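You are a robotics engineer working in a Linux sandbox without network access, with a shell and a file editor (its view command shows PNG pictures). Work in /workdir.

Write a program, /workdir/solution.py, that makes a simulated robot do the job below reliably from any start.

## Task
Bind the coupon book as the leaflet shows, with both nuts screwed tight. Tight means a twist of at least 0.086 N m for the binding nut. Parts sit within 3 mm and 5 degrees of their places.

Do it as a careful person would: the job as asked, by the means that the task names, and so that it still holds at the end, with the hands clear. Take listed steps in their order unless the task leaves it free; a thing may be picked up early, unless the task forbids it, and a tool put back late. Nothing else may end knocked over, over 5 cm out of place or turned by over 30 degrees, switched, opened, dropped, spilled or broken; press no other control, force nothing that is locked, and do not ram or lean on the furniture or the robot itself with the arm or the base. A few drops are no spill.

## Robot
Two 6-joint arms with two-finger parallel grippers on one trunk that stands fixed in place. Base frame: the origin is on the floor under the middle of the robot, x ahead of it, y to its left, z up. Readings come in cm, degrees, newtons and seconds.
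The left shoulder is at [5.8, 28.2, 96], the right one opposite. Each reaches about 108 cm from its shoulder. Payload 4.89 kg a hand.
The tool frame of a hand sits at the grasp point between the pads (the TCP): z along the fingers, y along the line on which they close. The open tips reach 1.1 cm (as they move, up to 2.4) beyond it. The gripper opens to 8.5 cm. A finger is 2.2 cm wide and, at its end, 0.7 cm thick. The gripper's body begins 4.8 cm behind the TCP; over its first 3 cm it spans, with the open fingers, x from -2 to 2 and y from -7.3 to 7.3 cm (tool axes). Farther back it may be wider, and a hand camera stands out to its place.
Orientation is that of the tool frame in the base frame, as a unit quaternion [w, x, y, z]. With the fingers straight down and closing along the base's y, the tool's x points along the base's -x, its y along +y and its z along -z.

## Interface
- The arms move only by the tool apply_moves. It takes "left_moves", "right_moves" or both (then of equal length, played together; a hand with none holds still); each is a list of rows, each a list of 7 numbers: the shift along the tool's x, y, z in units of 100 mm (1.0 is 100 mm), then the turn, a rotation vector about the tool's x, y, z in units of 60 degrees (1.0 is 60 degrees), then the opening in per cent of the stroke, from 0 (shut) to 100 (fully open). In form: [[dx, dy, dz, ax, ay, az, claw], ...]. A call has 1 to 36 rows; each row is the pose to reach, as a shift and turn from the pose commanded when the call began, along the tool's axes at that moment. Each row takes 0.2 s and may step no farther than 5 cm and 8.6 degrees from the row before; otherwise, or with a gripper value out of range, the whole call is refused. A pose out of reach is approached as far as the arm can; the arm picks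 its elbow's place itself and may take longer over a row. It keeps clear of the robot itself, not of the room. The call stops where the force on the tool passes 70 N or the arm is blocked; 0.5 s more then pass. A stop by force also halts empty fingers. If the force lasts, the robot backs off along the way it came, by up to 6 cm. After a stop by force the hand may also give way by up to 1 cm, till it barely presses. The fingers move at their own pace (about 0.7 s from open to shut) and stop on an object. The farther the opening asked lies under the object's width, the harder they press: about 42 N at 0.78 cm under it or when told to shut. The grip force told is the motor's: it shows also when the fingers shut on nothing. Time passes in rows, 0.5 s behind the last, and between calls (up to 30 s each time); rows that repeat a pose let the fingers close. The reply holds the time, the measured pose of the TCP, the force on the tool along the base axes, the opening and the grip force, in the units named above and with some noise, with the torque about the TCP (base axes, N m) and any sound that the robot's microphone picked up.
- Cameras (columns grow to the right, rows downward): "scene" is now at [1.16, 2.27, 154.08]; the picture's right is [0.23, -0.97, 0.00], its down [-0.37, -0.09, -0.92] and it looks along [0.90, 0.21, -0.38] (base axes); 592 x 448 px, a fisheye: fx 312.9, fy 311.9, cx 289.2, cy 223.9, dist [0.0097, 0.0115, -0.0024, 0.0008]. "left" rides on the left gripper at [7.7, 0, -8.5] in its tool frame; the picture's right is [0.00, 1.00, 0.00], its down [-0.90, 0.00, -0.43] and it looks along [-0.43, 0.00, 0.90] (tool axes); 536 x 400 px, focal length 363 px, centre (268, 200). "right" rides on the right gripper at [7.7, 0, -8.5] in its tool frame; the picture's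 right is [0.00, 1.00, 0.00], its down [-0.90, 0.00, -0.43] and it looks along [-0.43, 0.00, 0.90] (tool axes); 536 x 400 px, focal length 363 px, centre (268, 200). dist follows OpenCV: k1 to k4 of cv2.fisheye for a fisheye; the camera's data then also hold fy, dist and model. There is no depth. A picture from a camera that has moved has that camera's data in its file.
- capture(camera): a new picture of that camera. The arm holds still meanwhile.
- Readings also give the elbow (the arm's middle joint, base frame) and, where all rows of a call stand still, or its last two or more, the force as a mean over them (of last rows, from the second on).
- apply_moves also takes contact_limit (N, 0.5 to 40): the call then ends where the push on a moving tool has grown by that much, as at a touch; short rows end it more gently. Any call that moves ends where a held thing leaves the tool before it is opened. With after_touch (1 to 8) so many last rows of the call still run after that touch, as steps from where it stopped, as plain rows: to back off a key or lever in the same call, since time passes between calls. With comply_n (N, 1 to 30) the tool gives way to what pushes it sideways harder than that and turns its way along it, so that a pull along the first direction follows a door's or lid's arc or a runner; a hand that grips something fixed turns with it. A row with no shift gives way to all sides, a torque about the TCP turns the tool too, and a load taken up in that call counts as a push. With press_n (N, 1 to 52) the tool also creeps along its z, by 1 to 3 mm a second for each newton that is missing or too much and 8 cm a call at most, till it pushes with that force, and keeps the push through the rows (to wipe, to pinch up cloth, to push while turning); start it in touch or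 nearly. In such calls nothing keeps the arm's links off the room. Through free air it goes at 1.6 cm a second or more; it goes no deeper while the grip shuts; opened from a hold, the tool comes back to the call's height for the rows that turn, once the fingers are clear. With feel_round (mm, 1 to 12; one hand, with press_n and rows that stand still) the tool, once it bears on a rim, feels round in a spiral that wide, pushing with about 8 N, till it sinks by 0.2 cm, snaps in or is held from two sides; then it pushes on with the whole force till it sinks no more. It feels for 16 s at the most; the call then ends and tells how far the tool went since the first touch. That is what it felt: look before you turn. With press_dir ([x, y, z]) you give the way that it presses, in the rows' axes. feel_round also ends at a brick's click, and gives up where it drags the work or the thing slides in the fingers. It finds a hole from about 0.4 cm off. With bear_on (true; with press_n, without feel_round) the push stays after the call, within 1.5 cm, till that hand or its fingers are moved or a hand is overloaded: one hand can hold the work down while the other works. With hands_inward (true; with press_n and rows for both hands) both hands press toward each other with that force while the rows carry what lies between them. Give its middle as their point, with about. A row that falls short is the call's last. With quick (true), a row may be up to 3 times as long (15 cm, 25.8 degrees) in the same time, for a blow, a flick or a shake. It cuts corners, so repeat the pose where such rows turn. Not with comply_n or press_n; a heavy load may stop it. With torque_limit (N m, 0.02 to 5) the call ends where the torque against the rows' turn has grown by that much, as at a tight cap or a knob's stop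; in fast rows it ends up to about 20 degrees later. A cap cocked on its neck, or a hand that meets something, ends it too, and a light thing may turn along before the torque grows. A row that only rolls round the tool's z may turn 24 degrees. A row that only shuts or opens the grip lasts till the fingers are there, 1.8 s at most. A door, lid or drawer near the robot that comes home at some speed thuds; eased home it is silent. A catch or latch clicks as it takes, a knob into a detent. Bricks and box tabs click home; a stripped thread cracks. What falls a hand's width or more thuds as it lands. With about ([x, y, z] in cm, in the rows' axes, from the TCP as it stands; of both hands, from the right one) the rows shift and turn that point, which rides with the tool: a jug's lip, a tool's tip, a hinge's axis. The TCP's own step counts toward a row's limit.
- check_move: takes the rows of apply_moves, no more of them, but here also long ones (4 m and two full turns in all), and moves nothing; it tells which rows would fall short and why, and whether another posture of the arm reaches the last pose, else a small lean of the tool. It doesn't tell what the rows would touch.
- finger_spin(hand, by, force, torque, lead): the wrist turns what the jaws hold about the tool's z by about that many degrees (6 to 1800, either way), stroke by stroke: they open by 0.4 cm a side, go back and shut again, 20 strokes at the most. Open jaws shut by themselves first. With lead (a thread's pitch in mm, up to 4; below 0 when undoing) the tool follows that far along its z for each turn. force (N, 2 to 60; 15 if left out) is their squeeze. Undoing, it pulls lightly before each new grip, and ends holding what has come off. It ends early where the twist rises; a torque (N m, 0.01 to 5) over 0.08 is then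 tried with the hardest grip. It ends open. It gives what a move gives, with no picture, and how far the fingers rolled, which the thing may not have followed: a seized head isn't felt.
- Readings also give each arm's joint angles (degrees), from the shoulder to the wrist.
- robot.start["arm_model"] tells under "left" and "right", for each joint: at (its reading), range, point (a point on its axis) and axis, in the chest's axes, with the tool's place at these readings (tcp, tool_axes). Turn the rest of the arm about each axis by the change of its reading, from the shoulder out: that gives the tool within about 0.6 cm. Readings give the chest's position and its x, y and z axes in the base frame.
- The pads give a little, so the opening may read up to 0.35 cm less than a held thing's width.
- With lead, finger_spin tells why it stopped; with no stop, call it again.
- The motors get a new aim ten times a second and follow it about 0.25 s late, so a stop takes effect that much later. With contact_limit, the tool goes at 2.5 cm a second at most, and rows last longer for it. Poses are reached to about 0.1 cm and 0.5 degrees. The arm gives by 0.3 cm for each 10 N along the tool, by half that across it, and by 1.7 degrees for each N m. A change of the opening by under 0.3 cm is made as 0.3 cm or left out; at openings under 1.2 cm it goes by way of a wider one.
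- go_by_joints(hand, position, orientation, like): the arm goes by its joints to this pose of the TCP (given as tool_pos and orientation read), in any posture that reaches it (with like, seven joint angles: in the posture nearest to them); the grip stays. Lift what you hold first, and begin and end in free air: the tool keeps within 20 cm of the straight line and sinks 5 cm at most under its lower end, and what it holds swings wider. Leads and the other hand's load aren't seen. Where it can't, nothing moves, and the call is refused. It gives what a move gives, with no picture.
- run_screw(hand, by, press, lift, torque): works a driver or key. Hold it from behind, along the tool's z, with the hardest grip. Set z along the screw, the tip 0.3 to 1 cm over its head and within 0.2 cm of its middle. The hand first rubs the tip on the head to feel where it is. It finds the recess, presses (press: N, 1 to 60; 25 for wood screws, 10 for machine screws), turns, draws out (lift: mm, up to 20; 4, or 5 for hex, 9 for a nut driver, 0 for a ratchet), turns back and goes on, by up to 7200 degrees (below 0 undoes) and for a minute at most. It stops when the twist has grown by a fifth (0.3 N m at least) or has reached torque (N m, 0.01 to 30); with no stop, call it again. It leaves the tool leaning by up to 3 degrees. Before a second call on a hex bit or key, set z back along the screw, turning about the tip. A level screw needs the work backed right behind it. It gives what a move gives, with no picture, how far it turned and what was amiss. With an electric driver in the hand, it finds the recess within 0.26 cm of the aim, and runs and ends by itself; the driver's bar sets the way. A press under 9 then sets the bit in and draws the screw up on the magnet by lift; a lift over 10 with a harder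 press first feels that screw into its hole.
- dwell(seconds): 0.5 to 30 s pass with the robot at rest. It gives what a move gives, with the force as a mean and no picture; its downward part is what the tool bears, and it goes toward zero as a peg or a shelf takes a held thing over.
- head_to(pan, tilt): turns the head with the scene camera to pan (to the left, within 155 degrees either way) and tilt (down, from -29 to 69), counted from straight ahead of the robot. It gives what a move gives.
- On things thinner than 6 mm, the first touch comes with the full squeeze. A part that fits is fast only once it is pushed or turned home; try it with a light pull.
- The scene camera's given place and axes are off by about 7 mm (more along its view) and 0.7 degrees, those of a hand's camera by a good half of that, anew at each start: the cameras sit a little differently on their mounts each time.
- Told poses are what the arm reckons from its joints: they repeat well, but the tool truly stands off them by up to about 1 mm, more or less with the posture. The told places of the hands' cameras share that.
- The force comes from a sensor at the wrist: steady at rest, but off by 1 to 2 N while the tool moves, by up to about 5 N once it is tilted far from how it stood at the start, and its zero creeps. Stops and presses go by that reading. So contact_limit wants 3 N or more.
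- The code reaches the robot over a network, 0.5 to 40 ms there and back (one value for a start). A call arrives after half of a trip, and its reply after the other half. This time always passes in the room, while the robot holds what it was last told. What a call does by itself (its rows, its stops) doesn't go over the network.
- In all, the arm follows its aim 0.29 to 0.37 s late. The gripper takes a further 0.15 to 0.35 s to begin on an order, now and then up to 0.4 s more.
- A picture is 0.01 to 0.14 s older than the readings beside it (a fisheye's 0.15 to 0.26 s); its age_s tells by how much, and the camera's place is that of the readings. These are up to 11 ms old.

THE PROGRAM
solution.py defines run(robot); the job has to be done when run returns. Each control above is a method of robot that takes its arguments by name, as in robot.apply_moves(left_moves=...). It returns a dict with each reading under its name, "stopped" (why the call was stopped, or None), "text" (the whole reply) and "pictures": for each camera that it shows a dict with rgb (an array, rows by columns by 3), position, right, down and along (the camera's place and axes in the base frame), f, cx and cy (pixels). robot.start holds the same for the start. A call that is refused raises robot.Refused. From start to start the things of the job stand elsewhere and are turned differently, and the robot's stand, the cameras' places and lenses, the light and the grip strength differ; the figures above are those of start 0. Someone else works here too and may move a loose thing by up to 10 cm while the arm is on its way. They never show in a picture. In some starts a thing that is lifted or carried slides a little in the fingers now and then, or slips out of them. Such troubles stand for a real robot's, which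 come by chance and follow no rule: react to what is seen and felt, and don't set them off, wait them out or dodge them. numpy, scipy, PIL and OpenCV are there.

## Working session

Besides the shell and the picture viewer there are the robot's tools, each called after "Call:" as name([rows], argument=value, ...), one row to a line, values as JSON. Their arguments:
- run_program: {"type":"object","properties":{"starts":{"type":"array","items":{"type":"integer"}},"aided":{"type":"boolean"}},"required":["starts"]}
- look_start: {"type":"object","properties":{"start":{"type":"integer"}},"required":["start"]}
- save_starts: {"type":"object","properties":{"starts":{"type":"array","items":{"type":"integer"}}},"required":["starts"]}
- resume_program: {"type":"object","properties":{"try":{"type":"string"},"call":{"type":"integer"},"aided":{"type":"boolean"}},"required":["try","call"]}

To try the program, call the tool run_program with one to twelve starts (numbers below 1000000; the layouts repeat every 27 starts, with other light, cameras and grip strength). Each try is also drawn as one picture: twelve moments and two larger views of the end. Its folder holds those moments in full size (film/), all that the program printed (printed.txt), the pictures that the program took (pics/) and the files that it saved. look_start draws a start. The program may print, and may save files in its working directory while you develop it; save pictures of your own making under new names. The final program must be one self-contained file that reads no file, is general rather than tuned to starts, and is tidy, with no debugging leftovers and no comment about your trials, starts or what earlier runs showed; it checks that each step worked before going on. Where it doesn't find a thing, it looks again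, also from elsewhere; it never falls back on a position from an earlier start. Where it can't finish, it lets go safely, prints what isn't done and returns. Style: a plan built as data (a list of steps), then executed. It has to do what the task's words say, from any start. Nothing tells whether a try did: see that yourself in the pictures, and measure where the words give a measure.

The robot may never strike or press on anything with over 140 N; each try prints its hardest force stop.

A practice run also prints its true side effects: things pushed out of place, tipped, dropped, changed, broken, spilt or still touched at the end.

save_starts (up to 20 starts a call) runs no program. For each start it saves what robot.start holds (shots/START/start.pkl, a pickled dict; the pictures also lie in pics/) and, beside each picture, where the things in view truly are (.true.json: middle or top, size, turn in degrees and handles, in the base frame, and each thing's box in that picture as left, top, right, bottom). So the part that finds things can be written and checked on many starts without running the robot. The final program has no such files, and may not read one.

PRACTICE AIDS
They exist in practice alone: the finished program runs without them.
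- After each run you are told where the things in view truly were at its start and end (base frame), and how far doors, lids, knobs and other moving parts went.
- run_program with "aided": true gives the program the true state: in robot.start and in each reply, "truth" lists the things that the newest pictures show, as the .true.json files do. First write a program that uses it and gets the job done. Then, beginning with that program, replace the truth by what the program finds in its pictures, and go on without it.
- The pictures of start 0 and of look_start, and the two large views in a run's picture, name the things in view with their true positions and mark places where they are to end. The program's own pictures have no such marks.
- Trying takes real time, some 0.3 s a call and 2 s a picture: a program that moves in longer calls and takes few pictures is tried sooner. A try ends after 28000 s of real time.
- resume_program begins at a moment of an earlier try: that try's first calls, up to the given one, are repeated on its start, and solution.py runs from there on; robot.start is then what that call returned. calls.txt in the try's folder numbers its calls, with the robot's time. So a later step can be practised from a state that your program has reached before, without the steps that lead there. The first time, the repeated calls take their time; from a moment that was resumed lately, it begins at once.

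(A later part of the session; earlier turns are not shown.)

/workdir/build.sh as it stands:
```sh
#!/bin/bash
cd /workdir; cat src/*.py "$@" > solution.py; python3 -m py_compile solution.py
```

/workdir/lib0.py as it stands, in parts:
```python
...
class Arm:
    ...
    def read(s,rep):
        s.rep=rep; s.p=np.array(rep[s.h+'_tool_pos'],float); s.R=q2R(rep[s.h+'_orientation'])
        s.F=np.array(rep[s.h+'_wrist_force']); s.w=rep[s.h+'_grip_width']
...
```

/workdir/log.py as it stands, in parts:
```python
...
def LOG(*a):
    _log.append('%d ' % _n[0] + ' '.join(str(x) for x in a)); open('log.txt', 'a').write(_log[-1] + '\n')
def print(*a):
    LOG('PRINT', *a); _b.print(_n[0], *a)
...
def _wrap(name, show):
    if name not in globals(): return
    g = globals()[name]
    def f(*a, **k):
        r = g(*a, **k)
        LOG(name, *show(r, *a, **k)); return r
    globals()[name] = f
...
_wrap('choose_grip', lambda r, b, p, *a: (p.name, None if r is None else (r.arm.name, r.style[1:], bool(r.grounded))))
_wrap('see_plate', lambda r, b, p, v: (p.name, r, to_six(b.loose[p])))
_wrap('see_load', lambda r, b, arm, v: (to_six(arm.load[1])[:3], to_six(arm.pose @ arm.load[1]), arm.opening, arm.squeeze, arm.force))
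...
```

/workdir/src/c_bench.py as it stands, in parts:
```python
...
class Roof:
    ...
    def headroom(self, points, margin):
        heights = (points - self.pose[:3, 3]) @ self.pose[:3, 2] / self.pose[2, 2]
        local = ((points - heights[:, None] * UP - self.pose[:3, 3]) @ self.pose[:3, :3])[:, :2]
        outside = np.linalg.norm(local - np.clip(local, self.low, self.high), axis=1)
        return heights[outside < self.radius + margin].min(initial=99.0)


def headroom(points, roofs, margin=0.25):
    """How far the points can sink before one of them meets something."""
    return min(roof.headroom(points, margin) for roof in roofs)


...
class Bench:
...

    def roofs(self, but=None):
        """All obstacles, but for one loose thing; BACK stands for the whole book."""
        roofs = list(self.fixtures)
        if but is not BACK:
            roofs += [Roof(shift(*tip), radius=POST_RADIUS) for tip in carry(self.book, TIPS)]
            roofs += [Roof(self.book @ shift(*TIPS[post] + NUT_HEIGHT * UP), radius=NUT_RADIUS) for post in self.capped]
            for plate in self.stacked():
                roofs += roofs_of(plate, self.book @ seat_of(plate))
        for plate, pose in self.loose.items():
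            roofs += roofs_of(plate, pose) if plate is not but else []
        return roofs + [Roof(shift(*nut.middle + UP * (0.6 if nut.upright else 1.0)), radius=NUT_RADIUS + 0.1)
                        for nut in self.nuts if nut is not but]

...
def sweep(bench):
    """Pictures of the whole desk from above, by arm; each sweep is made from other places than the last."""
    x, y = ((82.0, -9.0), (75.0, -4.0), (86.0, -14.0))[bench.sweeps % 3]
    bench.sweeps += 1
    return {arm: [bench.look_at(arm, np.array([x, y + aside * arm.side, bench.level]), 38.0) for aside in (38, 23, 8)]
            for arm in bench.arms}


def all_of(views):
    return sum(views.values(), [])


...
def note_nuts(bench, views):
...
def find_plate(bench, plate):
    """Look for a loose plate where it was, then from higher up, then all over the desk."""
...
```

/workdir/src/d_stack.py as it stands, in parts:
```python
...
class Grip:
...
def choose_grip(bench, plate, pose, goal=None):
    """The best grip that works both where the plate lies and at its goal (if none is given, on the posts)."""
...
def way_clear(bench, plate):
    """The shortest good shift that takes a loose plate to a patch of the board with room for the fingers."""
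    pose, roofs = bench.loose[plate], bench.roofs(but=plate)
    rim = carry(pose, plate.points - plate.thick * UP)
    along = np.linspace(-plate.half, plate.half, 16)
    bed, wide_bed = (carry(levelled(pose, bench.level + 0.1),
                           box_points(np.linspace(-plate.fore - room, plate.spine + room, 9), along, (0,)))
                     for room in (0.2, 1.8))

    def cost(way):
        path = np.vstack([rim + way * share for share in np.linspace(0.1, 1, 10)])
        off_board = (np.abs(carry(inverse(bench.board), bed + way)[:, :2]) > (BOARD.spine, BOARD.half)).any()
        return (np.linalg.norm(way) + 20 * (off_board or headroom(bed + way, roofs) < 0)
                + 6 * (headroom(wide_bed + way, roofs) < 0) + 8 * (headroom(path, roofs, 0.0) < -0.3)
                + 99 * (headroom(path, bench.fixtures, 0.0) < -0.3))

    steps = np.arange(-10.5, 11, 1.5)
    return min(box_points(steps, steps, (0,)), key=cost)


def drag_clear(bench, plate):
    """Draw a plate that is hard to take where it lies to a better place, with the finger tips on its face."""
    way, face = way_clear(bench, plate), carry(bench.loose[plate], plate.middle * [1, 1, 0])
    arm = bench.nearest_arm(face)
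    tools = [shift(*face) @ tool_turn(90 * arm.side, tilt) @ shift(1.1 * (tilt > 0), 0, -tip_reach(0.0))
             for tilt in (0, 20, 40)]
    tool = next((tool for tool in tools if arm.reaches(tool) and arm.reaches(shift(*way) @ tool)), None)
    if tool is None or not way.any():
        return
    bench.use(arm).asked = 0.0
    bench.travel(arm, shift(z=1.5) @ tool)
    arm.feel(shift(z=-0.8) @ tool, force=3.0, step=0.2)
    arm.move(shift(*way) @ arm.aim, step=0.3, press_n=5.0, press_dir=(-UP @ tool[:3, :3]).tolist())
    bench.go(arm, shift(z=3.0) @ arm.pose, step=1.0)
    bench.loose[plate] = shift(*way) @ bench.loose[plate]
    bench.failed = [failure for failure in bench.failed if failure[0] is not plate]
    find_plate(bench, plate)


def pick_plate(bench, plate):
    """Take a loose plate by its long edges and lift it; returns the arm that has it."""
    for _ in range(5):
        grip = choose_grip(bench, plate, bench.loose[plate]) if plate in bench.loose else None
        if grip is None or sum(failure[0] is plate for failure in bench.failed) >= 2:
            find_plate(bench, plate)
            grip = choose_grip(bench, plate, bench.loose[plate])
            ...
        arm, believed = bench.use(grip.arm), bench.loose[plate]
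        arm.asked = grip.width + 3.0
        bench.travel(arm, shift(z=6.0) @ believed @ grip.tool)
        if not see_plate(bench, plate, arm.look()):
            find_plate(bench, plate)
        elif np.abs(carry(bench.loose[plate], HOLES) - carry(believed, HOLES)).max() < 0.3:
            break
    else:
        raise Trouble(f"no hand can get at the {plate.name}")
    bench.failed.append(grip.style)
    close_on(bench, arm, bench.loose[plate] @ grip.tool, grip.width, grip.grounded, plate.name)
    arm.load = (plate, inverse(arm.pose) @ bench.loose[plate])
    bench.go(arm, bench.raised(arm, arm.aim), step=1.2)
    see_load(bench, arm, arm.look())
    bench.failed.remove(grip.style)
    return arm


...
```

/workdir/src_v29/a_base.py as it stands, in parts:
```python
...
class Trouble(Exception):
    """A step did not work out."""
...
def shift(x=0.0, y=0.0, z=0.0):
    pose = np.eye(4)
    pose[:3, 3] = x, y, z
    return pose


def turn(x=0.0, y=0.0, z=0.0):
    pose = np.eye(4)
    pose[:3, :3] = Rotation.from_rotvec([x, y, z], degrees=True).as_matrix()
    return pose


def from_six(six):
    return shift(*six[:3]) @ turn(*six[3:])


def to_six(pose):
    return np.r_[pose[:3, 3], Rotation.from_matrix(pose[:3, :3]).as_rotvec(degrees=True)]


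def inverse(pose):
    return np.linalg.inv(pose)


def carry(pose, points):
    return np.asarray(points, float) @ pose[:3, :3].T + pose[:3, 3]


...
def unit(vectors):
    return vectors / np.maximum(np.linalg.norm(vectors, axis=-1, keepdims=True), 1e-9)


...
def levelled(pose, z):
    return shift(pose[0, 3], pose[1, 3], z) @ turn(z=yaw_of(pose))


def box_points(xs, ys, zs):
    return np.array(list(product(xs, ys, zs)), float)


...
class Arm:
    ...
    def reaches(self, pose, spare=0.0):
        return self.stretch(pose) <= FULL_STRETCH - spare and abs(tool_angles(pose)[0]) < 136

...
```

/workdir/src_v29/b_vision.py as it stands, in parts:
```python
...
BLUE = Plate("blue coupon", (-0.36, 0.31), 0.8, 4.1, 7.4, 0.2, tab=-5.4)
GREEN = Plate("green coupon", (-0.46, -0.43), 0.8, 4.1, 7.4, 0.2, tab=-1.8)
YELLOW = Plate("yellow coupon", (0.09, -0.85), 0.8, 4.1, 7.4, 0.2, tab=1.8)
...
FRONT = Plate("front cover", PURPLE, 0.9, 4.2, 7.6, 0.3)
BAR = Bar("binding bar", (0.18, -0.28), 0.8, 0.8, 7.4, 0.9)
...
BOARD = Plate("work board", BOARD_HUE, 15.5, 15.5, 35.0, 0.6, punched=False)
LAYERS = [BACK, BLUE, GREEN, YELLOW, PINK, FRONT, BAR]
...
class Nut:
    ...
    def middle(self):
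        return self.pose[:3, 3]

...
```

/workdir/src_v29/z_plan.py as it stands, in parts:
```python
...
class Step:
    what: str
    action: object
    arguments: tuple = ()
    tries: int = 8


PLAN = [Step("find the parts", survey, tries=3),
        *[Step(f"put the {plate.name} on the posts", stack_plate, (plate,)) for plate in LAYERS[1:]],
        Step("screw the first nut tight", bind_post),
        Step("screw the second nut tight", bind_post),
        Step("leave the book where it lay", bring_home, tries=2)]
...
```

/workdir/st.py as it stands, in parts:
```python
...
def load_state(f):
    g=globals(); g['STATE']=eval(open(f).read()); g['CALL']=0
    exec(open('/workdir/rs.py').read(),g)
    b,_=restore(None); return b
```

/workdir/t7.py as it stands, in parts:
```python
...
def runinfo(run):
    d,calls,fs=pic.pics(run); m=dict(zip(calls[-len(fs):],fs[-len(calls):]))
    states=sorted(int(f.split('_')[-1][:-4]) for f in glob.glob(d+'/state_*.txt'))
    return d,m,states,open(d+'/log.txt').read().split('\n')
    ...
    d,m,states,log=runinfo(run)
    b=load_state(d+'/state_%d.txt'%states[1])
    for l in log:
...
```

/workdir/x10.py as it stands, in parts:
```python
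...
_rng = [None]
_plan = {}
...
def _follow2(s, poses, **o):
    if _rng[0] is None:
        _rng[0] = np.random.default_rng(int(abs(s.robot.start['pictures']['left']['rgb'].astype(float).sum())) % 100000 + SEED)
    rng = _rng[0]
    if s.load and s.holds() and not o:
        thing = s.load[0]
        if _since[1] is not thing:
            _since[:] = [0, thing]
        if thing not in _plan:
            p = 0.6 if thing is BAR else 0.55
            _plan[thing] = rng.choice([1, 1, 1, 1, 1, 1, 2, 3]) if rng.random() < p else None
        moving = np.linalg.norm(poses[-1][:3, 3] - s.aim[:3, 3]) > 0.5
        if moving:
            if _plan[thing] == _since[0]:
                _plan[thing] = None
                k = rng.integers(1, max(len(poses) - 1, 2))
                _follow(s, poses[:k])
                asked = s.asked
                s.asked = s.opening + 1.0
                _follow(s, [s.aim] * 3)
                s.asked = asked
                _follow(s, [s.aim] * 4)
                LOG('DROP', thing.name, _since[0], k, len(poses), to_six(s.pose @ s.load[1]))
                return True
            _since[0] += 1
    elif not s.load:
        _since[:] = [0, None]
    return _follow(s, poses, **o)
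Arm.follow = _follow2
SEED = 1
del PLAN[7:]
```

```bash
cd /workdir; python3 - <<'EOF'
def sub(f,a,b):
    s=open('src/'+f).read(); assert s.count(a)==1,(f,a,s.count(a)); open('src/'+f,'w').write(s.replace(a,b))
sub('d_stack.py','''    for _ in range(5):
        grip = choose_grip(bench, plate, bench.loose[plate]) if plate in bench.loose else None
        if grip is None or sum(failure[0] is plate for failure in bench.failed) >= 2:
            find_plate(bench, plate)
            grip = choose_grip(bench, plate, bench.loose[plate])
            ...
''','''    if sum(failure[0] is plate for failure in bench.failed) >= 2:
        drag_clear(bench, plate)
    for _ in range(4):
        grip = choose_grip(bench, plate, bench.loose[plate]) if plate in bench.loose else None
        if grip is None:
            find_plate(bench, plate)
            continue
''')
sub('d_stack.py','''    else:
        raise Trouble(f"no hand can get at the {plate.name}")
''','''    else:
        bench.failed += [(plate,)] * 2
        raise Trouble(f"no hand can get at the {plate.name}")
''')
sub('d_stack.py','''    way, face = way_clear(bench, plate), carry''','''    find_plate(bench, plate)
    way, face = way_clear(bench, plate), carry''')
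sub('z_plan.py','tries: int = 8','tries: int = 10')
s=open('log.py').read()
s=s.replace("_wrap('see_plate'","_wrap('way_clear', lambda r, b, p: (p.name, r, to_six(b.loose[p])))\n_wrap('drag_clear', lambda r, b, p: (p.name, to_six(b.loose[p])))\n_wrap('see_plate'")
open('log.py','w').write(s)
EOF
./build.sh; cat > t12.py <<'EOF'
from t7 import *
import time
for run,plate,six in (('030_start26',BAR,[84.89,-7.14,75.78,1.17,-35.67,3.5]),('030_start0',FRONT,[75.65,-9.95,75.96,-0.21,-15.62,-1]),('030_start1',GREEN,[75.25,-23.27,75.21,-0.62,-5.32,9.76]),('030_start12',BLUE,[84.55,-19.83,75.07,0.32,0.03,0.14]),('030_start4',YELLOW,[73.81,-0.42,74.95,-0.02,15.33,-0.58]),('030_start3',BLUE,[76.17,0.42,75.12,-0.08,-3.7,-0.21]),('030_start15',YELLOW,[73.81,-0.42,74.72,0,0,0])):
    d,m,states,log=runinfo(run)
    b=load_state(d+'/state_%d.txt'%states[LAYERS.index(plate)])
    b.loose[plate]=from_six(np.array(six)); t=time.time(); w=way_clear(b,plate); t=time.time()-t
    g=choose_grip(b,plate,b.loose[plate])
    b.loose[plate]=levelled(shift(*w)@b.loose[plate],b.level+plate.thick); g2=choose_grip(b,plate,b.loose[plate])
    print(run,plate.name,b.top.name,w,round(t,1),g and g.style[1:],g2 and g2.style[1:],b.book[:2,3],[n.middle[:2] for n in b.nuts])
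EOF
python3 t12.py
```

```text
030_start26 binding bar front cover [-6.  0.  0.] 1.0 None (1, 15, 1.8, 0) [90.68 -4.81] [array([ 91.15, -14.96]), array([82.89, -6.24])]
030_start0 front cover pink coupon [-3.  0.  0.] 1.1 (1, 25, 1.8, 0) (1, 25, 1.8, 0) [ 80.66 -14.82] [array([ 94.57, -12.81]), array([ 93.03, -33.83])]
030_start1 green coupon blue coupon [1.5 0.  0. ] 1.0 None None [ 80.62 -19.89] [array([ 69.36, -19.02]), array([ 69.5 , -24.09])]
030_start12 blue coupon back cover [9. 0. 0.] 1.0 (1, 25, 1.8, 0) (1, 25, 1.8, 0) [ 85.63 -19.68] [array([ 69.52, -17.38]), array([ 90.44, -29.92])]
030_start4 yellow coupon green coupon [0. 0. 0.] 1.0 (1, 25, 1.8, 0) (-1, 25, 1.8, 0) [81.33 -9.78] [array([67.3 , -8.69]), array([69.68, -4.02])]
030_start3 blue coupon back cover [-1.5  0.   0. ] 1.0 (1, 25, 1.8, 0) (-1, 25, 3.0, 0) [80.84 -4.81] [array([68.79,  0.4 ]), array([ 90.83, -12.31])]
030_start15 yellow coupon green coupon [ 1.5 -6.   0. ] 0.9 (1, 25, 1.8, 0) (1, 25, 1.8, 0) [ 85.7 -14.8] [array([ 67.12, -10.65]), array([ 93.67, -22.4 ])]
```

```bash
cd /workdir; python3 - <<'EOF'
def sub(f,a,b):
    s=open('src/'+f).read(); assert s.count(a)==1,(f,a,s.count(a)); open('src/'+f,'w').write(s.replace(a,b))
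sub('c_bench.py','def roofs(self, but=None):','def roofs(self, but=None, nuts=True):')
sub('c_bench.py','for nut in self.nuts if nut is not but]','for nut in self.nuts if nuts and nut is not but]')
sub('d_stack.py','''    pose, roofs = bench.loose[plate], bench.roofs(but=plate)
    rim =''','''    pose, roofs, solid = bench.loose[plate], bench.roofs(but=plate), bench.roofs(but=plate, nuts=False)
    rim =''')
sub('d_stack.py','''        return (np.linalg.norm(way) + 20 * (off_board or headroom(bed + way, roofs) < 0)
                + 6 * (headroom(wide_bed + way, roofs) < 0) + 8 * (headroom(path, roofs, 0.0) < -0.3)
                + 99 * (headroom(path, bench.fixtures, 0.0) < -0.3))

    steps = np.arange(-10.5, 11, 1.5)
    return min(box_points(steps, steps, (0,)), key=cost)
''','''        return (np.linalg.norm(way) + 4 * (headroom(wide_bed + way, roofs) < 0) + 4 * (headroom(bed + way, roofs) < 0)
                + 20 * (off_board or headroom(bed + way, solid) < 0) + 60 * (headroom(path, solid, 0.0) < -0.3))

    steps = np.arange(-12, 12.1, 1.5)
    return min((way for way in box_points(steps, steps, (0,)) if np.linalg.norm(way) > 2), key=cost)
''')
sub('d_stack.py','''    if tool is None or not way.any():
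''','''    if tool is None:
''')
sub('d_stack.py','''    find_plate(bench, plate)


def pick_plate''','''    find_plate(bench, plate)
    note_nuts(bench, all_of(sweep(bench)))


def pick_plate''')
EOF
./build.sh; python3 t12.py
```

```text
030_start26 binding bar front cover [-6.  0.  0.] 1.1 None (1, 15, 1.8, 0) [90.68 -4.81] [array([ 91.15, -14.96]), array([82.89, -6.24])]
030_start0 front cover pink coupon [-3.  0.  0.] 1.1 (1, 25, 1.8, 0) (1, 25, 1.8, 0) [ 80.66 -14.82] [array([ 94.57, -12.81]), array([ 93.03, -33.83])]
030_start1 green coupon blue coupon [-1.5 -1.5  0. ] 1.1 None (-1, 45, 4.5, 0) [ 80.62 -19.89] [array([ 69.36, -19.02]), array([ 69.5 , -24.09])]
030_start12 blue coupon back cover [12.  -4.5  0. ] 1.1 (1, 25, 1.8, 0) (1, 25, 1.8, 0) [ 85.63 -19.68] [array([ 69.52, -17.38]), array([ 90.44, -29.92])]
030_start4 yellow coupon green coupon [-1.5 -1.5  0. ] 1.1 (1, 25, 1.8, 0) (1, 25, 1.8, 0) [81.33 -9.78] [array([67.3 , -8.69]), array([69.68, -4.02])]
030_start3 blue coupon back cover [-1.5 -1.5  0. ] 1.1 (1, 25, 1.8, 0) (-1, 25, 4.5, 0) [80.84 -4.81] [array([68.79,  0.4 ]), array([ 90.83, -12.31])]
030_start15 yellow coupon green coupon [ 1.5 -6.   0. ] 1.1 (1, 25, 1.8, 0) (1, 25, 1.8, 0) [ 85.7 -14.8] [array([ 67.12, -10.65]), array([ 93.67, -22.4 ])]
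```

```bash
cd /workdir; python3 - <<'EOF'
import re
s=open('src/d_stack.py').read()
a=s.index('    def cost(way):'); b=s.index('def drag_clear')
s=s[:a]+'''    def cost(way):
        off_board = (np.abs(carry(inverse(bench.board), bed + way)[:, :2]) > (BOARD.spine, BOARD.half)).any()
        return (np.linalg.norm(way) + 4 * (headroom(wide_bed + way, roofs) < 0) + 4 * (headroom(bed + way, roofs) < 0)
                + 20 * (off_board or headroom(bed + way, solid) < 0))

    steps = np.arange(-12, 12.1, 1.5)
    for way in sorted(box_points(steps, steps, (0,)), key=cost):
        shares = np.linspace(0, 1, int(np.linalg.norm(way) / 0.25) + 1)[1:]
        if len(shares) > 7 and headroom(np.vstack([rim + way * share for share in shares]), solid, 0.0) > -0.3:
            return way
    return None


'''+s[b:]
s=s.replace('''    tool = next((tool for tool in tools if arm.reaches(tool) and arm.reaches(shift(*way) @ tool)), None)
    if tool is None:
        return
''','''    tools = [tool for tool in tools if way is not None and arm.reaches(tool) and arm.reaches(shift(*way) @ tool)]
    if not tools:
        return
    tool = tools[0]
''').replace('with room for the fingers."""\n    pose, roofs, solid','with room for the fingers, or None."""\n    pose, roofs, solid')
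open('src/d_stack.py','w').write(s)
EOF
./build.sh; python3 t12.py; grep -n "def way_clear" -A50 src/d_stack.py
```

```text
030_start26 binding bar front cover [-6.  0.  0.] 0.5 None (1, 15, 1.8, 0) [90.68 -4.81] [array([ 91.15, -14.96]), array([82.89, -6.24])]
030_start0 front cover pink coupon [-3.  0.  0.] 0.5 (1, 25, 1.8, 0) (1, 25, 1.8, 0) [ 80.66 -14.82] [array([ 94.57, -12.81]), array([ 93.03, -33.83])]
030_start1 green coupon blue coupon [-1.5 -1.5  0. ] 0.5 None (-1, 45, 4.5, 0) [ 80.62 -19.89] [array([ 69.36, -19.02]), array([ 69.5 , -24.09])]
030_start12 blue coupon back cover [-12.   -1.5   0. ] 0.8 (1, 25, 1.8, 0) (1, 25, 1.8, 0) [ 85.63 -19.68] [array([ 69.52, -17.38]), array([ 90.44, -29.92])]
030_start4 yellow coupon green coupon [-1.5 -1.5  0. ] 0.5 (1, 25, 1.8, 0) (1, 25, 1.8, 0) [81.33 -9.78] [array([67.3 , -8.69]), array([69.68, -4.02])]
030_start3 blue coupon back cover [-1.5 -1.5  0. ] 0.5 (1, 25, 1.8, 0) (-1, 25, 4.5, 0) [80.84 -4.81] [array([68.79,  0.4 ]), array([ 90.83, -12.31])]
030_start15 yellow coupon green coupon [ 1.5 -6.   0. ] 0.5 (1, 25, 1.8, 0) (1, 25, 1.8, 0) [ 85.7 -14.8] [array([ 67.12, -10.65]), array([ 93.67, -22.4 ])]
104:def way_clear(bench, plate):
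105-    """The shortest good shift that takes a loose plate to a patch of the board with room for the fingers, or None."""
106-    pose, roofs, solid = bench.loose[plate], bench.roofs(but=plate), bench.roofs(but=plate, nuts=False)
107-    rim = carry(pose, plate.points - plate.thick * UP)
108-    along = np.linspace(-plate.half, plate.half, 16)
109-    bed, wide_bed = (carry(levelled(pose, bench.level + 0.1),
110-                           box_points(np.linspace(-plate.fore - room, plate.spine + room, 9), along, (0,)))
111-                     for room in (0.2, 1.8))
112-
113-    def cost(way):
114-        off_board = (np.abs(carry(inverse(bench.board), bed + way)[:, :2]) > (BOARD.spine, BOARD.half)).any()
115-        return (np.linalg.norm(way) + 4 * (headroom(wide_bed + way, roofs) < 0) + 4 * (headroom(bed + way, roofs) < 0)
116-                + 20 * (off_board or headroom(bed + way, solid) < 0))
117-
118-    steps = np.arange(-12, 12.1, 1.5)
119-    for way in sorted(box_points(steps, steps, (0,)), key=cost):
120-        shares = np.linspace(0, 1, int(np.linalg.norm(way) / 0.25) + 1)[1:]
121-        if len(shares) > 7 and headroom(np.vstack([rim + way * share for share in shares]), solid, 0.0) > -0.3:
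122-            return way
123-    return None
124-
125-
126-def drag_clear(bench, plate):
127-    """Draw a plate that is hard to take where it lies to a better place, with the finger tips on its face."""
128-    find_plate(bench, plate)
129-    way, face = way_clear(bench, plate), carry(bench.loose[plate], plate.middle * [1, 1, 0])
130-    arm = bench.nearest_arm(face)
131-    tools = [shift(*face) @ tool_turn(90 * arm.side, tilt) @ shift(1.1 * (tilt > 0), 0, -tip_reach(0.0))
132-             for tilt in (0, 20, 40)]
133-    tools = [tool for tool in tools if way is not None and arm.reaches(tool) and arm.reaches(shift(*way) @ tool)]
134-    if not tools:
135-        return
136-    tool = tools[0]
137-    bench.use(arm).asked = 0.0
138-    bench.travel(arm, shift(z=1.5) @ tool)
139-    arm.feel(shift(z=-0.8) @ tool, force=3.0, step=0.2)
140-    arm.move(shift(*way) @ arm.aim, step=0.3, press_n=5.0, press_dir=(-UP @ tool[:3, :3]).tolist())
141-    bench.go(arm, shift(z=3.0) @ arm.pose, step=1.0)
142-    bench.loose[plate] = shift(*way) @ bench.loose[plate]
143-    bench.failed = [failure for failure in bench.failed if failure[0] is not plate]
144-    find_plate(bench, plate)
145-    note_nuts(bench, all_of(sweep(bench)))
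146-
147-
148-def pick_plate(bench, plate):
149-    """Take a loose plate by its long edges and lift it; returns the arm that has it."""
150-    if sum(failure[0] is plate for failure in bench.failed) >= 2:
151-        drag_clear(bench, plate)
152-    for _ in range(4):
153-        grip = choose_grip(bench, plate, bench.loose[plate]) if plate in bench.loose else None
154-        if grip is None:
```

```bash
cd /workdir; for d in runs/029* runs/030*; do echo -n "$d: "; grep " survey " $d/log.txt | python3 -c "
import sys,re
l=sys.stdin.read(); print(len(re.findall(r'coupon|cover',l)), 'bar' in l, l.split(')]')[-2].count('array') if 0 else len(re.findall('array',l.split('] [array')[-1]))+1, re.search(r'level \S+ wall \S{5}',l)[0])"; done; grep " survey " runs/030_start12/log.txt
```

```text
runs/029_start108: 5 True 2 level 74.56 wall 99.68
runs/029_start115: 5 True 2 level 74.59 wall 98.86
runs/029_start116: 5 True 2 level 74.5 wall 101.7
runs/029_start119: 5 True 2 level 74.57 wall 98.39
runs/029_start121: 5 True 2 level 74.63 wall 101.9
runs/029_start122: 5 True 2 level 74.6 wall 99.09
runs/029_start125: 5 True 2 level 74.66 wall 98.12
runs/029_start127: 5 True 2 level 74.57 wall 97.99
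runs/029_start130: 5 True 2 level 74.57 wall 97.83
runs/029_start132: 5 True 2 level 74.6 wall 98.49
runs/029_start133: 5 True 2 level 74.58 wall 96.57
runs/029_start134: 5 True 2 level 74.56 wall 108.5
runs/030_start0: 5 True 2 level 74.58 wall 99.63
runs/030_start1: 5 True 2 level 74.6 wall 98.45
runs/030_start10: 5 True 2 level 74.65 wall 102.2
runs/030_start12: 5 True 2 level 74.53 wall 104.0
runs/030_start15: 5 True 2 level 74.51 wall 103.5
runs/030_start2: 5 True 2 level 74.58 wall 103.6
runs/030_start26: 5 True 2 level 74.55 wall 108.4
runs/030_start3: 5 True 2 level 74.58 wall 97.65
runs/030_start4: 5 True 2 level 74.65 wall 100.2
runs/030_start5: 5 True 2 level 74.55 wall 108.7
runs/030_start7: 5 True 2 level 74.55 wall 98.86
runs/030_start9: 5 True 2 level 74.59 wall 106.6
41 survey level 74.53 wall 104.0784491423337 board [ 83.65 -19.63  74.43  -0.01  -0.     0.01] book [ 85.63 -19.68  74.83   0.    -0.     0.12] [('blue coupon', array([83.3 ,  1.77, 75.89, -0.27])), ('green coupon', array([ 74.43, -41.14,  75.65,  -0.  ])), ('yellow coupon', array([74.46,  1.8 , 75.77, -0.31])), ('pink coupon', array([ 83.24, -41.14,  75.85,   0.07])), ('front cover', array([92.09,  1.71, 75.81, -0.36])), ('binding bar', array([ 75.43, -20.47,  75.42,   7.27]))] [array([ 69.52, -17.38,  75.13]), array([ 90.44, -29.92,  75.13])]
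```

```bash
cd /workdir; sed -i 's/for share in shares\]), solid, 0.0) > -0.3/for share in shares]), solid, 0.02) > -0.3/' src/d_stack.py; ./build.sh; python3 t12.py; grep -n "headroom(.*0\.0)" src/*.py
```

```text
030_start26 binding bar front cover [-6.  0.  0.] 0.5 None (1, 15, 1.8, 0) [90.68 -4.81] [array([ 91.15, -14.96]), array([82.89, -6.24])]
030_start0 front cover pink coupon [-3.  0.  0.] 0.5 (1, 25, 1.8, 0) (1, 25, 1.8, 0) [ 80.66 -14.82] [array([ 94.57, -12.81]), array([ 93.03, -33.83])]
030_start1 green coupon blue coupon [-1.5 -1.5  0. ] 0.5 None (-1, 45, 4.5, 0) [ 80.62 -19.89] [array([ 69.36, -19.02]), array([ 69.5 , -24.09])]
030_start12 blue coupon back cover [-1.5 -1.5  0. ] 0.9 (1, 25, 1.8, 0) None [ 85.63 -19.68] [array([ 69.52, -17.38]), array([ 90.44, -29.92])]
030_start4 yellow coupon green coupon [-1.5 -1.5  0. ] 0.5 (1, 25, 1.8, 0) (1, 25, 1.8, 0) [81.33 -9.78] [array([67.3 , -8.69]), array([69.68, -4.02])]
030_start3 blue coupon back cover [-1.5 -1.5  0. ] 0.5 (1, 25, 1.8, 0) (-1, 25, 4.5, 0) [80.84 -4.81] [array([68.79,  0.4 ]), array([ 90.83, -12.31])]Traceback (most recent call last):
  File "/workdir/t12.py", line 8, in <module>
    b.loose[plate]=levelled(shift(*w)@b.loose[plate],b.level+plate.thick); g2=choose_grip(b,plate,b.loose[plate])
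                            ~~~~~^^^^
TypeError: dev.shift() argument after * must be an iterable, not NoneType
```

```bash
cd /workdir; python3 - <<'EOF'
s=open('x10.py').read()
s=s.replace("del PLAN[7:]\n","").replace("SEED = 1","SEED = 2")
s=s.replace("p = 0.6 if thing is BAR else 0.55","p = 0.5 if thing is BAR else 0.7 if isinstance(thing, Nut) else 0.35")
s=s.replace("rng.choice([1, 1, 1, 1, 1, 1, 2, 3])","rng.choice([1, 1, 1, 2, 2, 3])")
s=s.replace("        if thing not in _plan:\n","        if isinstance(thing, Nut) and thing not in _plan and sum(isinstance(t, Nut) for t in _plan) >= 3: _plan[thing] = None\n        if thing not in _plan:\n")
s=s.replace("                return True\n","                if rng.random() < 0.4 and not isinstance(thing, Nut): _bench[0].failed += [(thing,)] * 2\n                return True\n")
s+='''_bench = [None]
_co2 = carry_out
_rng2 = [None]
def carry_out(b, step):
    _bench[0] = b
    if b.book is not None and _rng[0].random() < 0.1:
        way = _rng[0].uniform(4, 9) * unit(np.r_[_rng[0].normal(size=2), 0])
        LOG('FOOL', way); b.book = shift(*way) @ b.book @ turn(z=_rng[0].uniform(-15, 15))
    return _co2(b, step)
'''
open('x10.py','w').write(s)
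EOF
./build.sh log.py x10.py
```

```text
(no output)
```

Call:
run_program(starts=[0,6,8,9,11,13,16,17,21,22,23,26], aided=true)

```text
start 0: the program ran to its end; ended at 972 s after 521 calls; force stops 0; side effects: none; picture: runs/031_start0/film.png
truly, at the start (base frame, cm): blue coupon middle [76.3, 6.7, 75.6], turned -90.0 degrees; green coupon middle [67.4, -36.3, 75.6], turned -90.0 degrees; yellow coupon middle [67.5, 6.7, 75.6], turned -90.0 degrees; pink coupon middle [76.2, -36.3, 75.6], turned -90.0 degrees; front cover middle [85.5, 6.7, 75.6], turned -90.0 degrees; binding bar middle [86.2, -41.3, 75.0], turned -61.0 degrees; binding nut middle [94.8, -12.8, 75.0], turned -93.0 degrees; binding nut middle [93.1, -33.8, 75.2], turned 122.0 degrees; back cover middle [78.7, -14.8, 76.0], turned -90.0 degrees; brown work board middle [78.7, -14.8, 74.7], turned -90.0 degrees
truly, at the end (base frame, cm): blue coupon middle [78.7, -14.8, 75.0], turned -90.0 degrees; yellow coupon middle [78.7, -14.8, 75.4], turned -90.0 degrees; pink coupon middle [78.6, -14.9, 75.6], turned -90.0 degrees; front cover middle [79.1, -14.9, 75.8], turned -90.0 degrees; binding bar middle [80.7, -14.9, 76.4], turned 90.0 degrees; back cover middle [78.7, -14.9, 76.0], turned -90.0 degrees; brown work board middle [78.7, -14.8, 74.7], turned -90.0 degrees
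94 Trying to put the yellow coupon on the posts: the posts are not where they were.
145 Trying to put the pink coupon on the posts: the pink coupon slipped out of the fingers.
159 Trying to put the pink coupon on the posts: the fingers missed the pink coupon.
225 Trying to put the binding bar on the posts: the binding bar slipped out of the fingers.
240 Trying to put the binding bar on the posts: the fingers missed the binding bar.
309 Trying to screw the first nut tight: the binding nut slipped out of the fingers.
410 A nut is tight, with a twist of 0.185 N m.
507 A nut is tight, with a twist of 0.195 N m.

start 6: the program ran to its end; ended at 1158 s after 636 calls; force stops 0; side effects: none; picture: runs/031_start6/film.png
truly, at the start (base frame, cm): blue coupon middle [81.3, 21.7, 75.6], turned -90.0 degrees; green coupon middle [72.4, -21.3, 75.6], turned -90.0 degrees; yellow coupon middle [72.5, 21.7, 75.6], turned -90.0 degrees; pink coupon middle [81.2, -21.3, 75.6], turned -90.0 degrees; front cover middle [90.5, 21.7, 75.6], turned -90.0 degrees; binding bar middle [95.3, -17.0, 75.0], turned -75.0 degrees; binding nut middle [69.0, 7.6, 75.2], turned 49.0 degrees; binding nut middle [95.2, -1.9, 75.2], turned -46.0 degrees; back cover middle [83.7, 0.2, 76.0], turned -90.0 degrees; brown work board middle [83.7, 0.2, 74.7], turned -90.0 degrees
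truly, at the end (base frame, cm): blue coupon middle [83.5, 0.2, 75.0], turned -90.0 degrees; green coupon middle [83.5, 0.2, 75.2], turned -90.0 degrees; yellow coupon middle [83.5, 0.2, 75.4], turned -90.0 degrees; pink coupon middle [83.5, 0.2, 75.6], turned -90.0 degrees; front cover middle [83.9, 0.1, 75.8], turned -90.0 degrees; binding bar middle [85.6, 0.2, 76.4], turned 90.0 degrees; binding nut middle [85.7, 5.1, 77.5], turned 42.0 degrees; binding nut middle [85.6, -4.9, 77.5], turned 38.0 degrees
73 Trying to put the green coupon on the posts: the green coupon slipped out of the fingers.
114 Trying to put the yellow coupon on the posts: the posts are not where they were.
185 Trying to put the front cover on the posts: the front cover slipped out of the fingers.
219 Trying to put the front cover on the posts: the fingers missed the front cover.
261 Trying to put the binding bar on the posts: the binding bar slipped out of the fingers.
286 Trying to put the binding bar on the posts: the right hand was stopped on its way.
350 Trying to screw the first nut tight: the binding nut slipped out of the fingers.
453 A nut is tight, with a twist of 0.205 N m.
509 Trying to screw the second nut tight: the post is not where it was.
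622 A nut is tight, with a twist of 0.200 N m.

start 8: the program ran to its end; ended at 1001 s after 565 calls; force stops 0; side effects: none; picture: runs/031_start8/film.png
truly, at the start (base frame, cm): blue coupon middle [81.3, 11.7, 75.6], turned -90.0 degrees; green coupon middle [72.4, -31.3, 75.6], turned -90.0 degrees; yellow coupon middle [72.5, 11.7, 75.6], turned -90.0 degrees; pink coupon middle [81.2, -31.3, 75.6], turned -90.0 degrees; front cover middle [90.5, 11.7, 75.6], turned -90.0 degrees; binding bar middle [86.8, -35.6, 75.0], turned 95.0 degrees; binding nut middle [96.7, -26.6, 75.2], turned -153.0 degrees; binding nut middle [75.0, -10.0, 75.2], turned 41.0 degrees; back cover middle [83.7, -9.8, 76.0], turned -90.0 degrees; brown work board middle [83.7, -9.8, 74.7], turned -90.0 degrees
truly, at the end (base frame, cm): blue coupon middle [83.7, -9.9, 75.0], turned -90.0 degrees; green coupon middle [83.6, -9.9, 75.2], turned -91.0 degrees; yellow coupon middle [83.6, -9.9, 75.4], turned -91.0 degrees; pink coupon middle [83.6, -9.8, 75.6], turned -90.0 degrees; front cover middle [84.0, -9.9, 75.8], turned -90.0 degrees; binding bar middle [85.7, -9.9, 76.4], turned 90.0 degrees; binding nut middle [85.8, -4.9, 77.5], turned -81.0 degrees
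55 Trying to put the blue coupon on the posts: the blue coupon slipped out of the fingers.
116 Trying to put the blue coupon on the posts: the fingers missed the blue coupon.
132 Trying to put the green coupon on the posts: the posts are not where they were.
201 Trying to put the pink coupon on the posts: the pink coupon slipped out of the fingers.
288 Trying to put the binding bar on the posts: the binding bar slipped out of the fingers.
419 A nut is tight, with a twist of 0.180 N m.
551 A nut is tight, with a twist of 0.185 N m.

start 9: the program ran to its end; ended at 1002 s after 528 calls; force stops 0; side effects: none; picture: runs/031_start9/film.png
truly, at the start (base frame, cm): blue coupon middle [86.3, 6.7, 75.6], turned -90.0 degrees; green coupon middle [77.4, -36.3, 75.6], turned -90.0 degrees; yellow coupon middle [77.5, 6.7, 75.6], turned -90.0 degrees; pink coupon middle [86.2, -36.3, 75.6], turned -90.0 degrees; front cover middle [95.5, 6.7, 75.6], turned -90.0 degrees; binding bar middle [96.4, -25.2, 75.0], turned 179.0 degrees; binding nut middle [93.1, -33.1, 75.2], turned -95.0 degrees; binding nut middle [79.5, -18.9, 75.2], turned 138.0 degrees
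truly, at the end (base frame, cm): blue coupon middle [88.7, -14.9, 75.0], turned -90.0 degrees; green coupon middle [88.7, -14.8, 75.2], turned -90.0 degrees; yellow coupon middle [88.6, -14.8, 75.4], turned -90.0 degrees; pink coupon middle [88.6, -14.8, 75.6], turned -90.0 degrees; front cover middle [89.0, -14.8, 75.8], turned -90.0 degrees; binding bar middle [90.7, -14.8, 76.4], turned 90.0 degrees; binding nut middle [90.8, -9.9, 77.5], turned 12.0 degrees
55 Trying to put the blue coupon on the posts: the blue coupon slipped out of the fingers.
94 Trying to put the green coupon on the posts: the green coupon slipped out of the fingers.
201 Trying to put the binding bar on the posts: the binding bar slipped out of the fingers.
329 A nut is tight, with a twist of 0.200 N m.
347 Trying to screw the second nut tight: the binding nut slipped out of the fingers.
526 A nut is tight, with a twist of 0.185 N m.

start 11: the program ran to its end; ended at 1257 s after 669 calls; force stops 0; side effects: none; picture: runs/031_start11/film.png
truly, at the start (base frame, cm): blue coupon middle [76.3, 16.7, 75.6], turned -90.0 degrees; green coupon middle [67.4, -26.3, 75.6], turned -90.0 degrees; yellow coupon middle [67.5, 16.7, 75.6], turned -90.0 degrees; pink coupon middle [76.2, -26.3, 75.6], turned -90.0 degrees; front cover middle [85.5, 16.7, 75.6], turned -90.0 degrees; binding bar middle [88.8, -32.1, 75.0], turned -154.0 degrees; binding nut middle [93.5, -8.8, 75.2], turned -54.0 degrees; binding nut middle [70.8, -15.2, 75.2], turned 21.0 degrees; back cover middle [78.7, -4.8, 76.0], turned -90.0 degrees; brown work board middle [78.7, -4.8, 74.7], turned -90.0 degrees
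truly, at the end (base frame, cm): blue coupon middle [78.7, -4.9, 75.0], turned -90.0 degrees; green coupon middle [78.7, -4.9, 75.2], turned -90.0 degrees; yellow coupon middle [78.7, -4.8, 75.4], turned -90.0 degrees; pink coupon middle [78.8, -4.9, 75.6], turned -89.0 degrees; front cover middle [79.1, -4.8, 75.8], turned -90.0 degrees; binding bar middle [80.8, -4.8, 76.4], turned 90.0 degrees; binding nut middle [80.8, -9.9, 77.5], turned -139.0 degrees; binding nut middle [80.8, 0.1, 77.5], turned 125.0 degrees
74 Trying to put the green coupon on the posts: the green coupon slipped out of the fingers.
91 Trying to put the yellow coupon on the posts: the posts are not where they were.
144 Trying to put the pink coupon on the posts: the pink coupon slipped out of the fingers.
183 Trying to put the binding bar on the posts: the binding bar slipped out of the fingers.
229 Trying to screw the first nut tight: the binding nut slipped out of the fingers.
255 Trying to screw the first nut tight: the binding nut slipped out of the fingers.
274 Trying to screw the first nut tight: the binding nut slipped out of the fingers.
352 Trying to screw the first nut tight: the binding nut slipped out of the fingers.
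517 A nut is tight, with a twist of 0.165 N m.
534 Trying to screw the second nut tight: the binding nut slipped out of the fingers.
655 A nut is tight, with a twist of 0.165 N m.

start 13: the program ran to its end; ended at 964 s after 520 calls; force stops 0; side effects: none; picture: runs/031_start13/film.png
truly, at the start (base frame, cm): blue coupon middle [81.3, 11.7, 75.6], turned -90.0 degrees; green coupon middle [72.4, -31.3, 75.6], turned -90.0 degrees; yellow coupon middle [72.5, 11.7, 75.6], turned -90.0 degrees; pink coupon middle [81.2, -31.3, 75.6], turned -90.0 degrees; front cover middle [90.5, 11.7, 75.6], turned -90.0 degrees; binding bar middle [92.4, -39.1, 75.0], turned -79.0 degrees; binding nut middle [71.0, -6.2, 75.2], turned -99.0 degrees; binding nut middle [74.9, -3.6, 75.2], turned 134.0 degrees; back cover middle [83.7, -9.8, 76.0], turned -90.0 degrees; brown work board middle [83.7, -9.8, 74.7], turned -90.0 degrees
truly, at the end (base frame, cm): blue coupon middle [83.7, -9.9, 75.0], turned -90.0 degrees; green coupon middle [83.6, -9.9, 75.2], turned -90.0 degrees; yellow coupon middle [83.7, -9.9, 75.4], turned -90.0 degrees; pink coupon middle [83.6, -9.9, 75.6], turned -90.0 degrees; front cover middle [84.0, -9.8, 75.8], turned -90.0 degrees; binding bar middle [85.7, -9.9, 76.4], turned -90.0 degrees; binding nut middle [85.7, -14.8, 77.5], turned -153.0 degrees; binding nut middle [85.7, -4.8, 77.5], turned 21.0 degrees
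117 Trying to put the pink coupon on the posts: the pink coupon slipped out of the fingers.
211 Trying to screw the first nut tight: the binding nut slipped out of the fingers.
313 A nut is tight, with a twist of 0.215 N m.
329 Trying to screw the second nut tight: the binding nut slipped out of the fingers.
506 A nut is tight, with a twist of 0.195 N m.

start 16: the program ran to its end; ended at 700 s after 476 calls; force stops 0; side effects: none; picture: runs/031_start16/film.png
truly, at the start (base frame, cm): blue coupon middle [86.3, 6.7, 75.6], turned -90.0 degrees; green coupon middle [77.4, -36.3, 75.6], turned -90.0 degrees; yellow coupon middle [77.5, 6.7, 75.6], turned -90.0 degrees; pink coupon middle [86.2, -36.3, 75.6], turned -90.0 degrees; front cover middle [95.5, 6.7, 75.6], turned -90.0 degrees; binding bar middle [92.8, -32.7, 75.0], turned -77.0 degrees; binding nut middle [80.0, -23.6, 75.2], turned -19.0 degrees; back cover middle [88.7, -14.8, 76.0], turned -90.0 degrees; brown work board middle [88.7, -14.8, 74.7], turned -90.0 degrees
truly, at the end (base frame, cm): yellow coupon middle [88.7, -14.9, 75.4], turned -90.0 degrees; pink coupon middle [88.7, -14.9, 75.6], turned -90.0 degrees; front cover middle [89.1, -14.7, 75.8], turned -90.0 degrees; binding bar middle [85.2, -22.5, 75.4], turned 139.0 degrees; binding nut middle [72.7, -9.0, 75.0], turned 118.0 degrees
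53 Trying to put the blue coupon on the posts: the blue coupon slipped out of the fingers.
206 Trying to put the binding bar on the posts: the binding bar slipped out of the fingers.
239 Trying to put the binding bar on the posts: the binding bar is not in sight.
268 Trying to put the binding bar on the posts: the binding bar is not in sight.
297 Trying to put the binding bar on the posts: the binding bar is not in sight.
326 Trying to put the binding bar on the posts: the binding bar is not in sight.
355 Trying to put the binding bar on the posts: the binding bar is not in sight.
384 Trying to put the binding bar on the posts: the binding bar is not in sight.
413 Trying to put the binding bar on the posts: the binding bar is not in sight.
442 Trying to put the binding bar on the posts: the binding bar is not in sight.
471 Trying to put the binding bar on the posts: the binding bar is not in sight.
474 Not done: put the binding bar on the posts; screw the first nut tight; screw the second nut tight; leave the book where it lay.

start 17: the program ran to its end; ended at 910 s after 499 calls; force stops 0; side effects: none; picture: runs/031_start17/film.png
truly, at the start (base frame, cm): blue coupon middle [76.3, 11.7, 75.6], turned -90.0 degrees; green coupon middle [67.4, -31.3, 75.6], turned -90.0 degrees; yellow coupon middle [67.5, 11.7, 75.6], turned -90.0 degrees; pink coupon middle [76.2, -31.3, 75.6], turned -90.0 degrees; front cover middle [85.5, 11.7, 75.6], turned -90.0 degrees; binding bar middle [86.1, -41.0, 75.0], turned 95.0 degrees; binding nut middle [92.2, -21.0, 75.2], turned 172.0 degrees; binding nut middle [85.0, -17.0, 75.2], turned -117.0 degrees; back cover middle [78.7, -9.8, 76.0], turned -90.0 degrees; brown work board middle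 [78.7, -9.8, 74.7], turned -90.0 degrees
truly, at the end (base frame, cm): blue coupon middle [78.7, -9.9, 75.0], turned -90.0 degrees; green coupon middle [78.7, -9.8, 75.2], turned -89.0 degrees; yellow coupon middle [78.7, -9.8, 75.4], turned -89.0 degrees; pink coupon middle [78.8, -9.9, 75.6], turned -89.0 degrees; front cover middle [79.1, -9.8, 75.8], turned -90.0 degrees; binding bar middle [80.8, -9.9, 76.4], turned 91.0 degrees; binding nut middle [80.8, -4.8, 77.5], turned 103.0 degrees
52 Trying to put the blue coupon on the posts: the blue coupon slipped out of the fingers.
114 Trying to put the yellow coupon on the posts: the posts are not where they were.
194 Trying to put the front cover on the posts: the posts are not where they were.
248 Trying to put the binding bar on the posts: the binding bar slipped out of the fingers.
379 A nut is tight, with a twist of 0.270 N m.
395 Trying to screw the second nut tight: the binding nut slipped out of the fingers.
497 A nut is tight, with a twist of 0.195 N m.

start 21: the program ran to its end; ended at 1008 s after 555 calls; force stops 0; side effects: none; picture: runs/031_start21/film.png
truly, at the start (base frame, cm): blue coupon middle [76.3, 1.7, 75.6], turned -90.0 degrees; green coupon middle [67.4, -41.3, 75.6], turned -90.0 degrees; yellow coupon middle [67.5, 1.7, 75.6], turned -90.0 degrees; pink coupon middle [76.2, -41.3, 75.6], turned -90.0 degrees; front cover middle [85.5, 1.7, 75.6], turned -90.0 degrees; binding bar middle [91.2, -47.4, 75.0], turned -60.0 degrees; binding nut middle [67.4, -24.7, 75.2], turned 135.0 degrees; binding nut middle [91.5, -26.1, 75.2], turned -8.0 degrees; back cover middle [78.7, -19.8, 76.0], turned -90.0 degrees; brown work board middle [78.7,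 -19.8, 74.7], turned -90.0 degrees
truly, at the end (base frame, cm): green coupon middle [78.7, -19.8, 75.2], turned -90.0 degrees; yellow coupon middle [78.7, -19.9, 75.4], turned -90.0 degrees; pink coupon middle [78.7, -19.9, 75.6], turned -90.0 degrees; front cover middle [79.1, -19.9, 75.8], turned -90.0 degrees; binding bar middle [80.7, -19.8, 76.4], turned 90.0 degrees; back cover middle [78.7, -19.8, 76.0], turned -90.0 degrees; brown work board middle [78.7, -19.8, 74.7], turned -90.0 degrees
75 Trying to put the green coupon on the posts: the green coupon slipped out of the fingers.
164 Trying to put the pink coupon on the posts: the pink coupon slipped out of the fingers.
198 Trying to put the pink coupon on the posts: the fingers missed the pink coupon.
284 Trying to screw the first nut tight: the fingers missed the binding nut.
309 Trying to screw the first nut tight: the binding nut slipped out of the fingers.
411 A nut is tight, with a twist of 0.195 N m.
427 Trying to screw the second nut tight: the binding nut slipped out of the fingers.
541 A nut is tight, with a twist of 0.190 N m.

start 22: the program ran to its end; ended at 943 s after 552 calls; force stops 0; side effects: none; picture: runs/031_start22/film.png
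truly, at the start (base frame, cm): blue coupon middle [76.3, 1.7, 75.6], turned -90.0 degrees; green coupon middle [67.4, -41.3, 75.6], turned -90.0 degrees; yellow coupon middle [67.5, 1.7, 75.6], turned -90.0 degrees; pink coupon middle [76.2, -41.3, 75.6], turned -90.0 degrees; front cover middle [85.5, 1.7, 75.6], turned -90.0 degrees; binding bar middle [87.4, -41.9, 75.0], turned 55.0 degrees; binding nut middle [84.5, -23.0, 75.2], turned 60.0 degrees; binding nut middle [91.8, -17.3, 75.2], turned 6.0 degrees; back cover middle [78.7, -19.8, 76.0], turned -90.0 degrees; brown work board middle [78.7, -19.8, 74.7], turned -90.0 degrees
truly, at the end (base frame, cm): front cover middle [79.1, -19.8, 75.8], turned -90.0 degrees; binding bar middle [80.7, -19.8, 76.4], turned -90.0 degrees; back cover middle [78.8, -19.8, 76.0], turned -90.0 degrees; brown work board middle [78.7, -19.8, 74.7], turned -90.0 degrees
118 Trying to put the pink coupon on the posts: the pink coupon slipped out of the fingers.
224 Trying to put the front cover on the posts: the front cover slipped out of the fingers.
238 Trying to put the front cover on the posts: the fingers missed the front cover.
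408 A nut is tight, with a twist of 0.185 N m.
422 Trying to screw the second nut tight: the binding nut slipped out of the fingers.
534 A nut is tight, with a twist of 0.180 N m.

start 23: the program ran to its end; ended at 1915 s after 1241 calls; force stops 0; side effects: none; picture: runs/031_start23/film.png
truly, at the start (base frame, cm): blue coupon middle [81.3, 16.7, 75.6], turned -90.0 degrees; green coupon middle [72.4, -26.3, 75.6], turned -90.0 degrees; yellow coupon middle [72.5, 16.7, 75.6], turned -90.0 degrees; pink coupon middle [81.2, -26.3, 75.6], turned -90.0 degrees; front cover middle [90.5, 16.7, 75.6], turned -90.0 degrees; binding bar middle [92.2, -33.1, 75.0], turned -102.0 degrees; binding nut middle [97.1, -13.2, 75.2], turned -3.0 degrees; binding nut middle [86.5, -17.6, 75.2], turned -4.0 degrees; back cover middle [83.7, -4.8, 76.0], turned -90.0 degrees; brown work board middle [83.7, -4.8, 74.7], turned -90.0 degrees
truly, at the end (base frame, cm): blue coupon middle [83.6, -5.0, 75.0], turned -90.0 degrees; green coupon middle [83.6, -5.0, 75.2], turned -90.0 degrees; yellow coupon middle [83.6, -5.0, 75.4], turned -90.0 degrees; pink coupon middle [83.6, -5.0, 75.6], turned -90.0 degrees; front cover middle [84.0, -5.0, 75.8], turned -90.0 degrees; binding bar middle [85.7, -5.0, 76.4], turned -91.0 degrees; binding nut middle [83.9, -10.9, 76.6], turned -71.0 degrees; binding nut middle [85.7, 0.0, 77.5], turned 78.0 degrees
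100 Trying to put the yellow coupon on the posts: the yellow coupon slipped out of the fingers.
234 Trying to screw the first nut tight: the post is not where it was.
256 Trying to screw the first nut tight: the fingers missed the binding nut.
302 Trying to screw the first nut tight: the binding nut slipped out of the fingers.
405 A nut is tight, with a twist of 0.210 N m.
441 Trying to screw the second nut tight: the post is not where it was.
524 Trying to screw the second nut tight: no loose nut is in sight.
613 Trying to screw the second nut tight: no loose nut is in sight.
702 Trying to screw the second nut tight: no loose nut is in sight.
791 Trying to screw the second nut tight: no loose nut is in sight.
880 Trying to screw the second nut tight: no loose nut is in sight.
969 Trying to screw the second nut tight: no loose nut is in sight.
1058 Trying to screw the second nut tight: no loose nut is in sight.
1147 Trying to screw the second nut tight: no loose nut is in sight.
1236 Trying to screw the second nut tight: no loose nut is in sight.
1239 Not done: screw the second nut tight; leave the book where it lay.

start 26: the program ran to its end; ended at 1314 s after 829 calls; force stops 0; side effects: none; picture: runs/031_start26/film.png
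truly, at the start (base frame, cm): blue coupon middle [86.3, 16.7, 75.6], turned -90.0 degrees; green coupon middle [77.4, -26.3, 75.6], turned -90.0 degrees; yellow coupon middle [77.5, 16.7, 75.6], turned -90.0 degrees; pink coupon middle [86.2, -26.3, 75.6], turned -90.0 degrees; front cover middle [95.5, 16.7, 75.6], turned -90.0 degrees; binding bar middle [74.9, -4.7, 75.0], turned -61.0 degrees; binding nut middle [82.9, -6.3, 75.2], turned 46.0 degrees; binding nut middle [91.2, -15.0, 75.2], turned 69.0 degrees
truly, at the end (base frame, cm): blue coupon middle [88.8, -4.7, 75.0], turned -90.0 degrees; green coupon middle [88.7, -4.9, 75.2], turned -90.0 degrees; yellow coupon middle [88.7, -4.8, 75.4], turned -90.0 degrees; pink coupon middle [88.8, -4.8, 75.6], turned -90.0 degrees; front cover middle [89.1, -4.7, 75.8], turned -90.0 degrees; binding bar middle [90.8, -4.8, 76.4], turned 90.0 degrees; binding nut middle [88.5, -13.7, 75.2], turned -40.0 degrees; binding nut middle [90.7, -13.3, 75.2], turned 76.0 degrees
74 Trying to put the green coupon on the posts: the green coupon slipped out of the fingers.
187 Trying to screw the first nut tight: the binding nut slipped out of the fingers.
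198 Trying to screw the first nut tight: no hand can get at the nut.
221 Trying to screw the first nut tight: the binding nut slipped out of the fingers.
306 Trying to screw the first nut tight: no loose nut is in sight.
399 Trying to screw the first nut tight: no loose nut is in sight.
478 Trying to screw the first nut tight: no loose nut is in sight.
565 Trying to screw the first nut tight: no loose nut is in sight.
652 Trying to screw the first nut tight: no loose nut is in sight.
731 Trying to screw the first nut tight: no loose nut is in sight.
824 Trying to screw the first nut tight: no loose nut is in sight.
827 Not done: screw the first nut tight; screw the second nut tight; leave the book where it lay.
```

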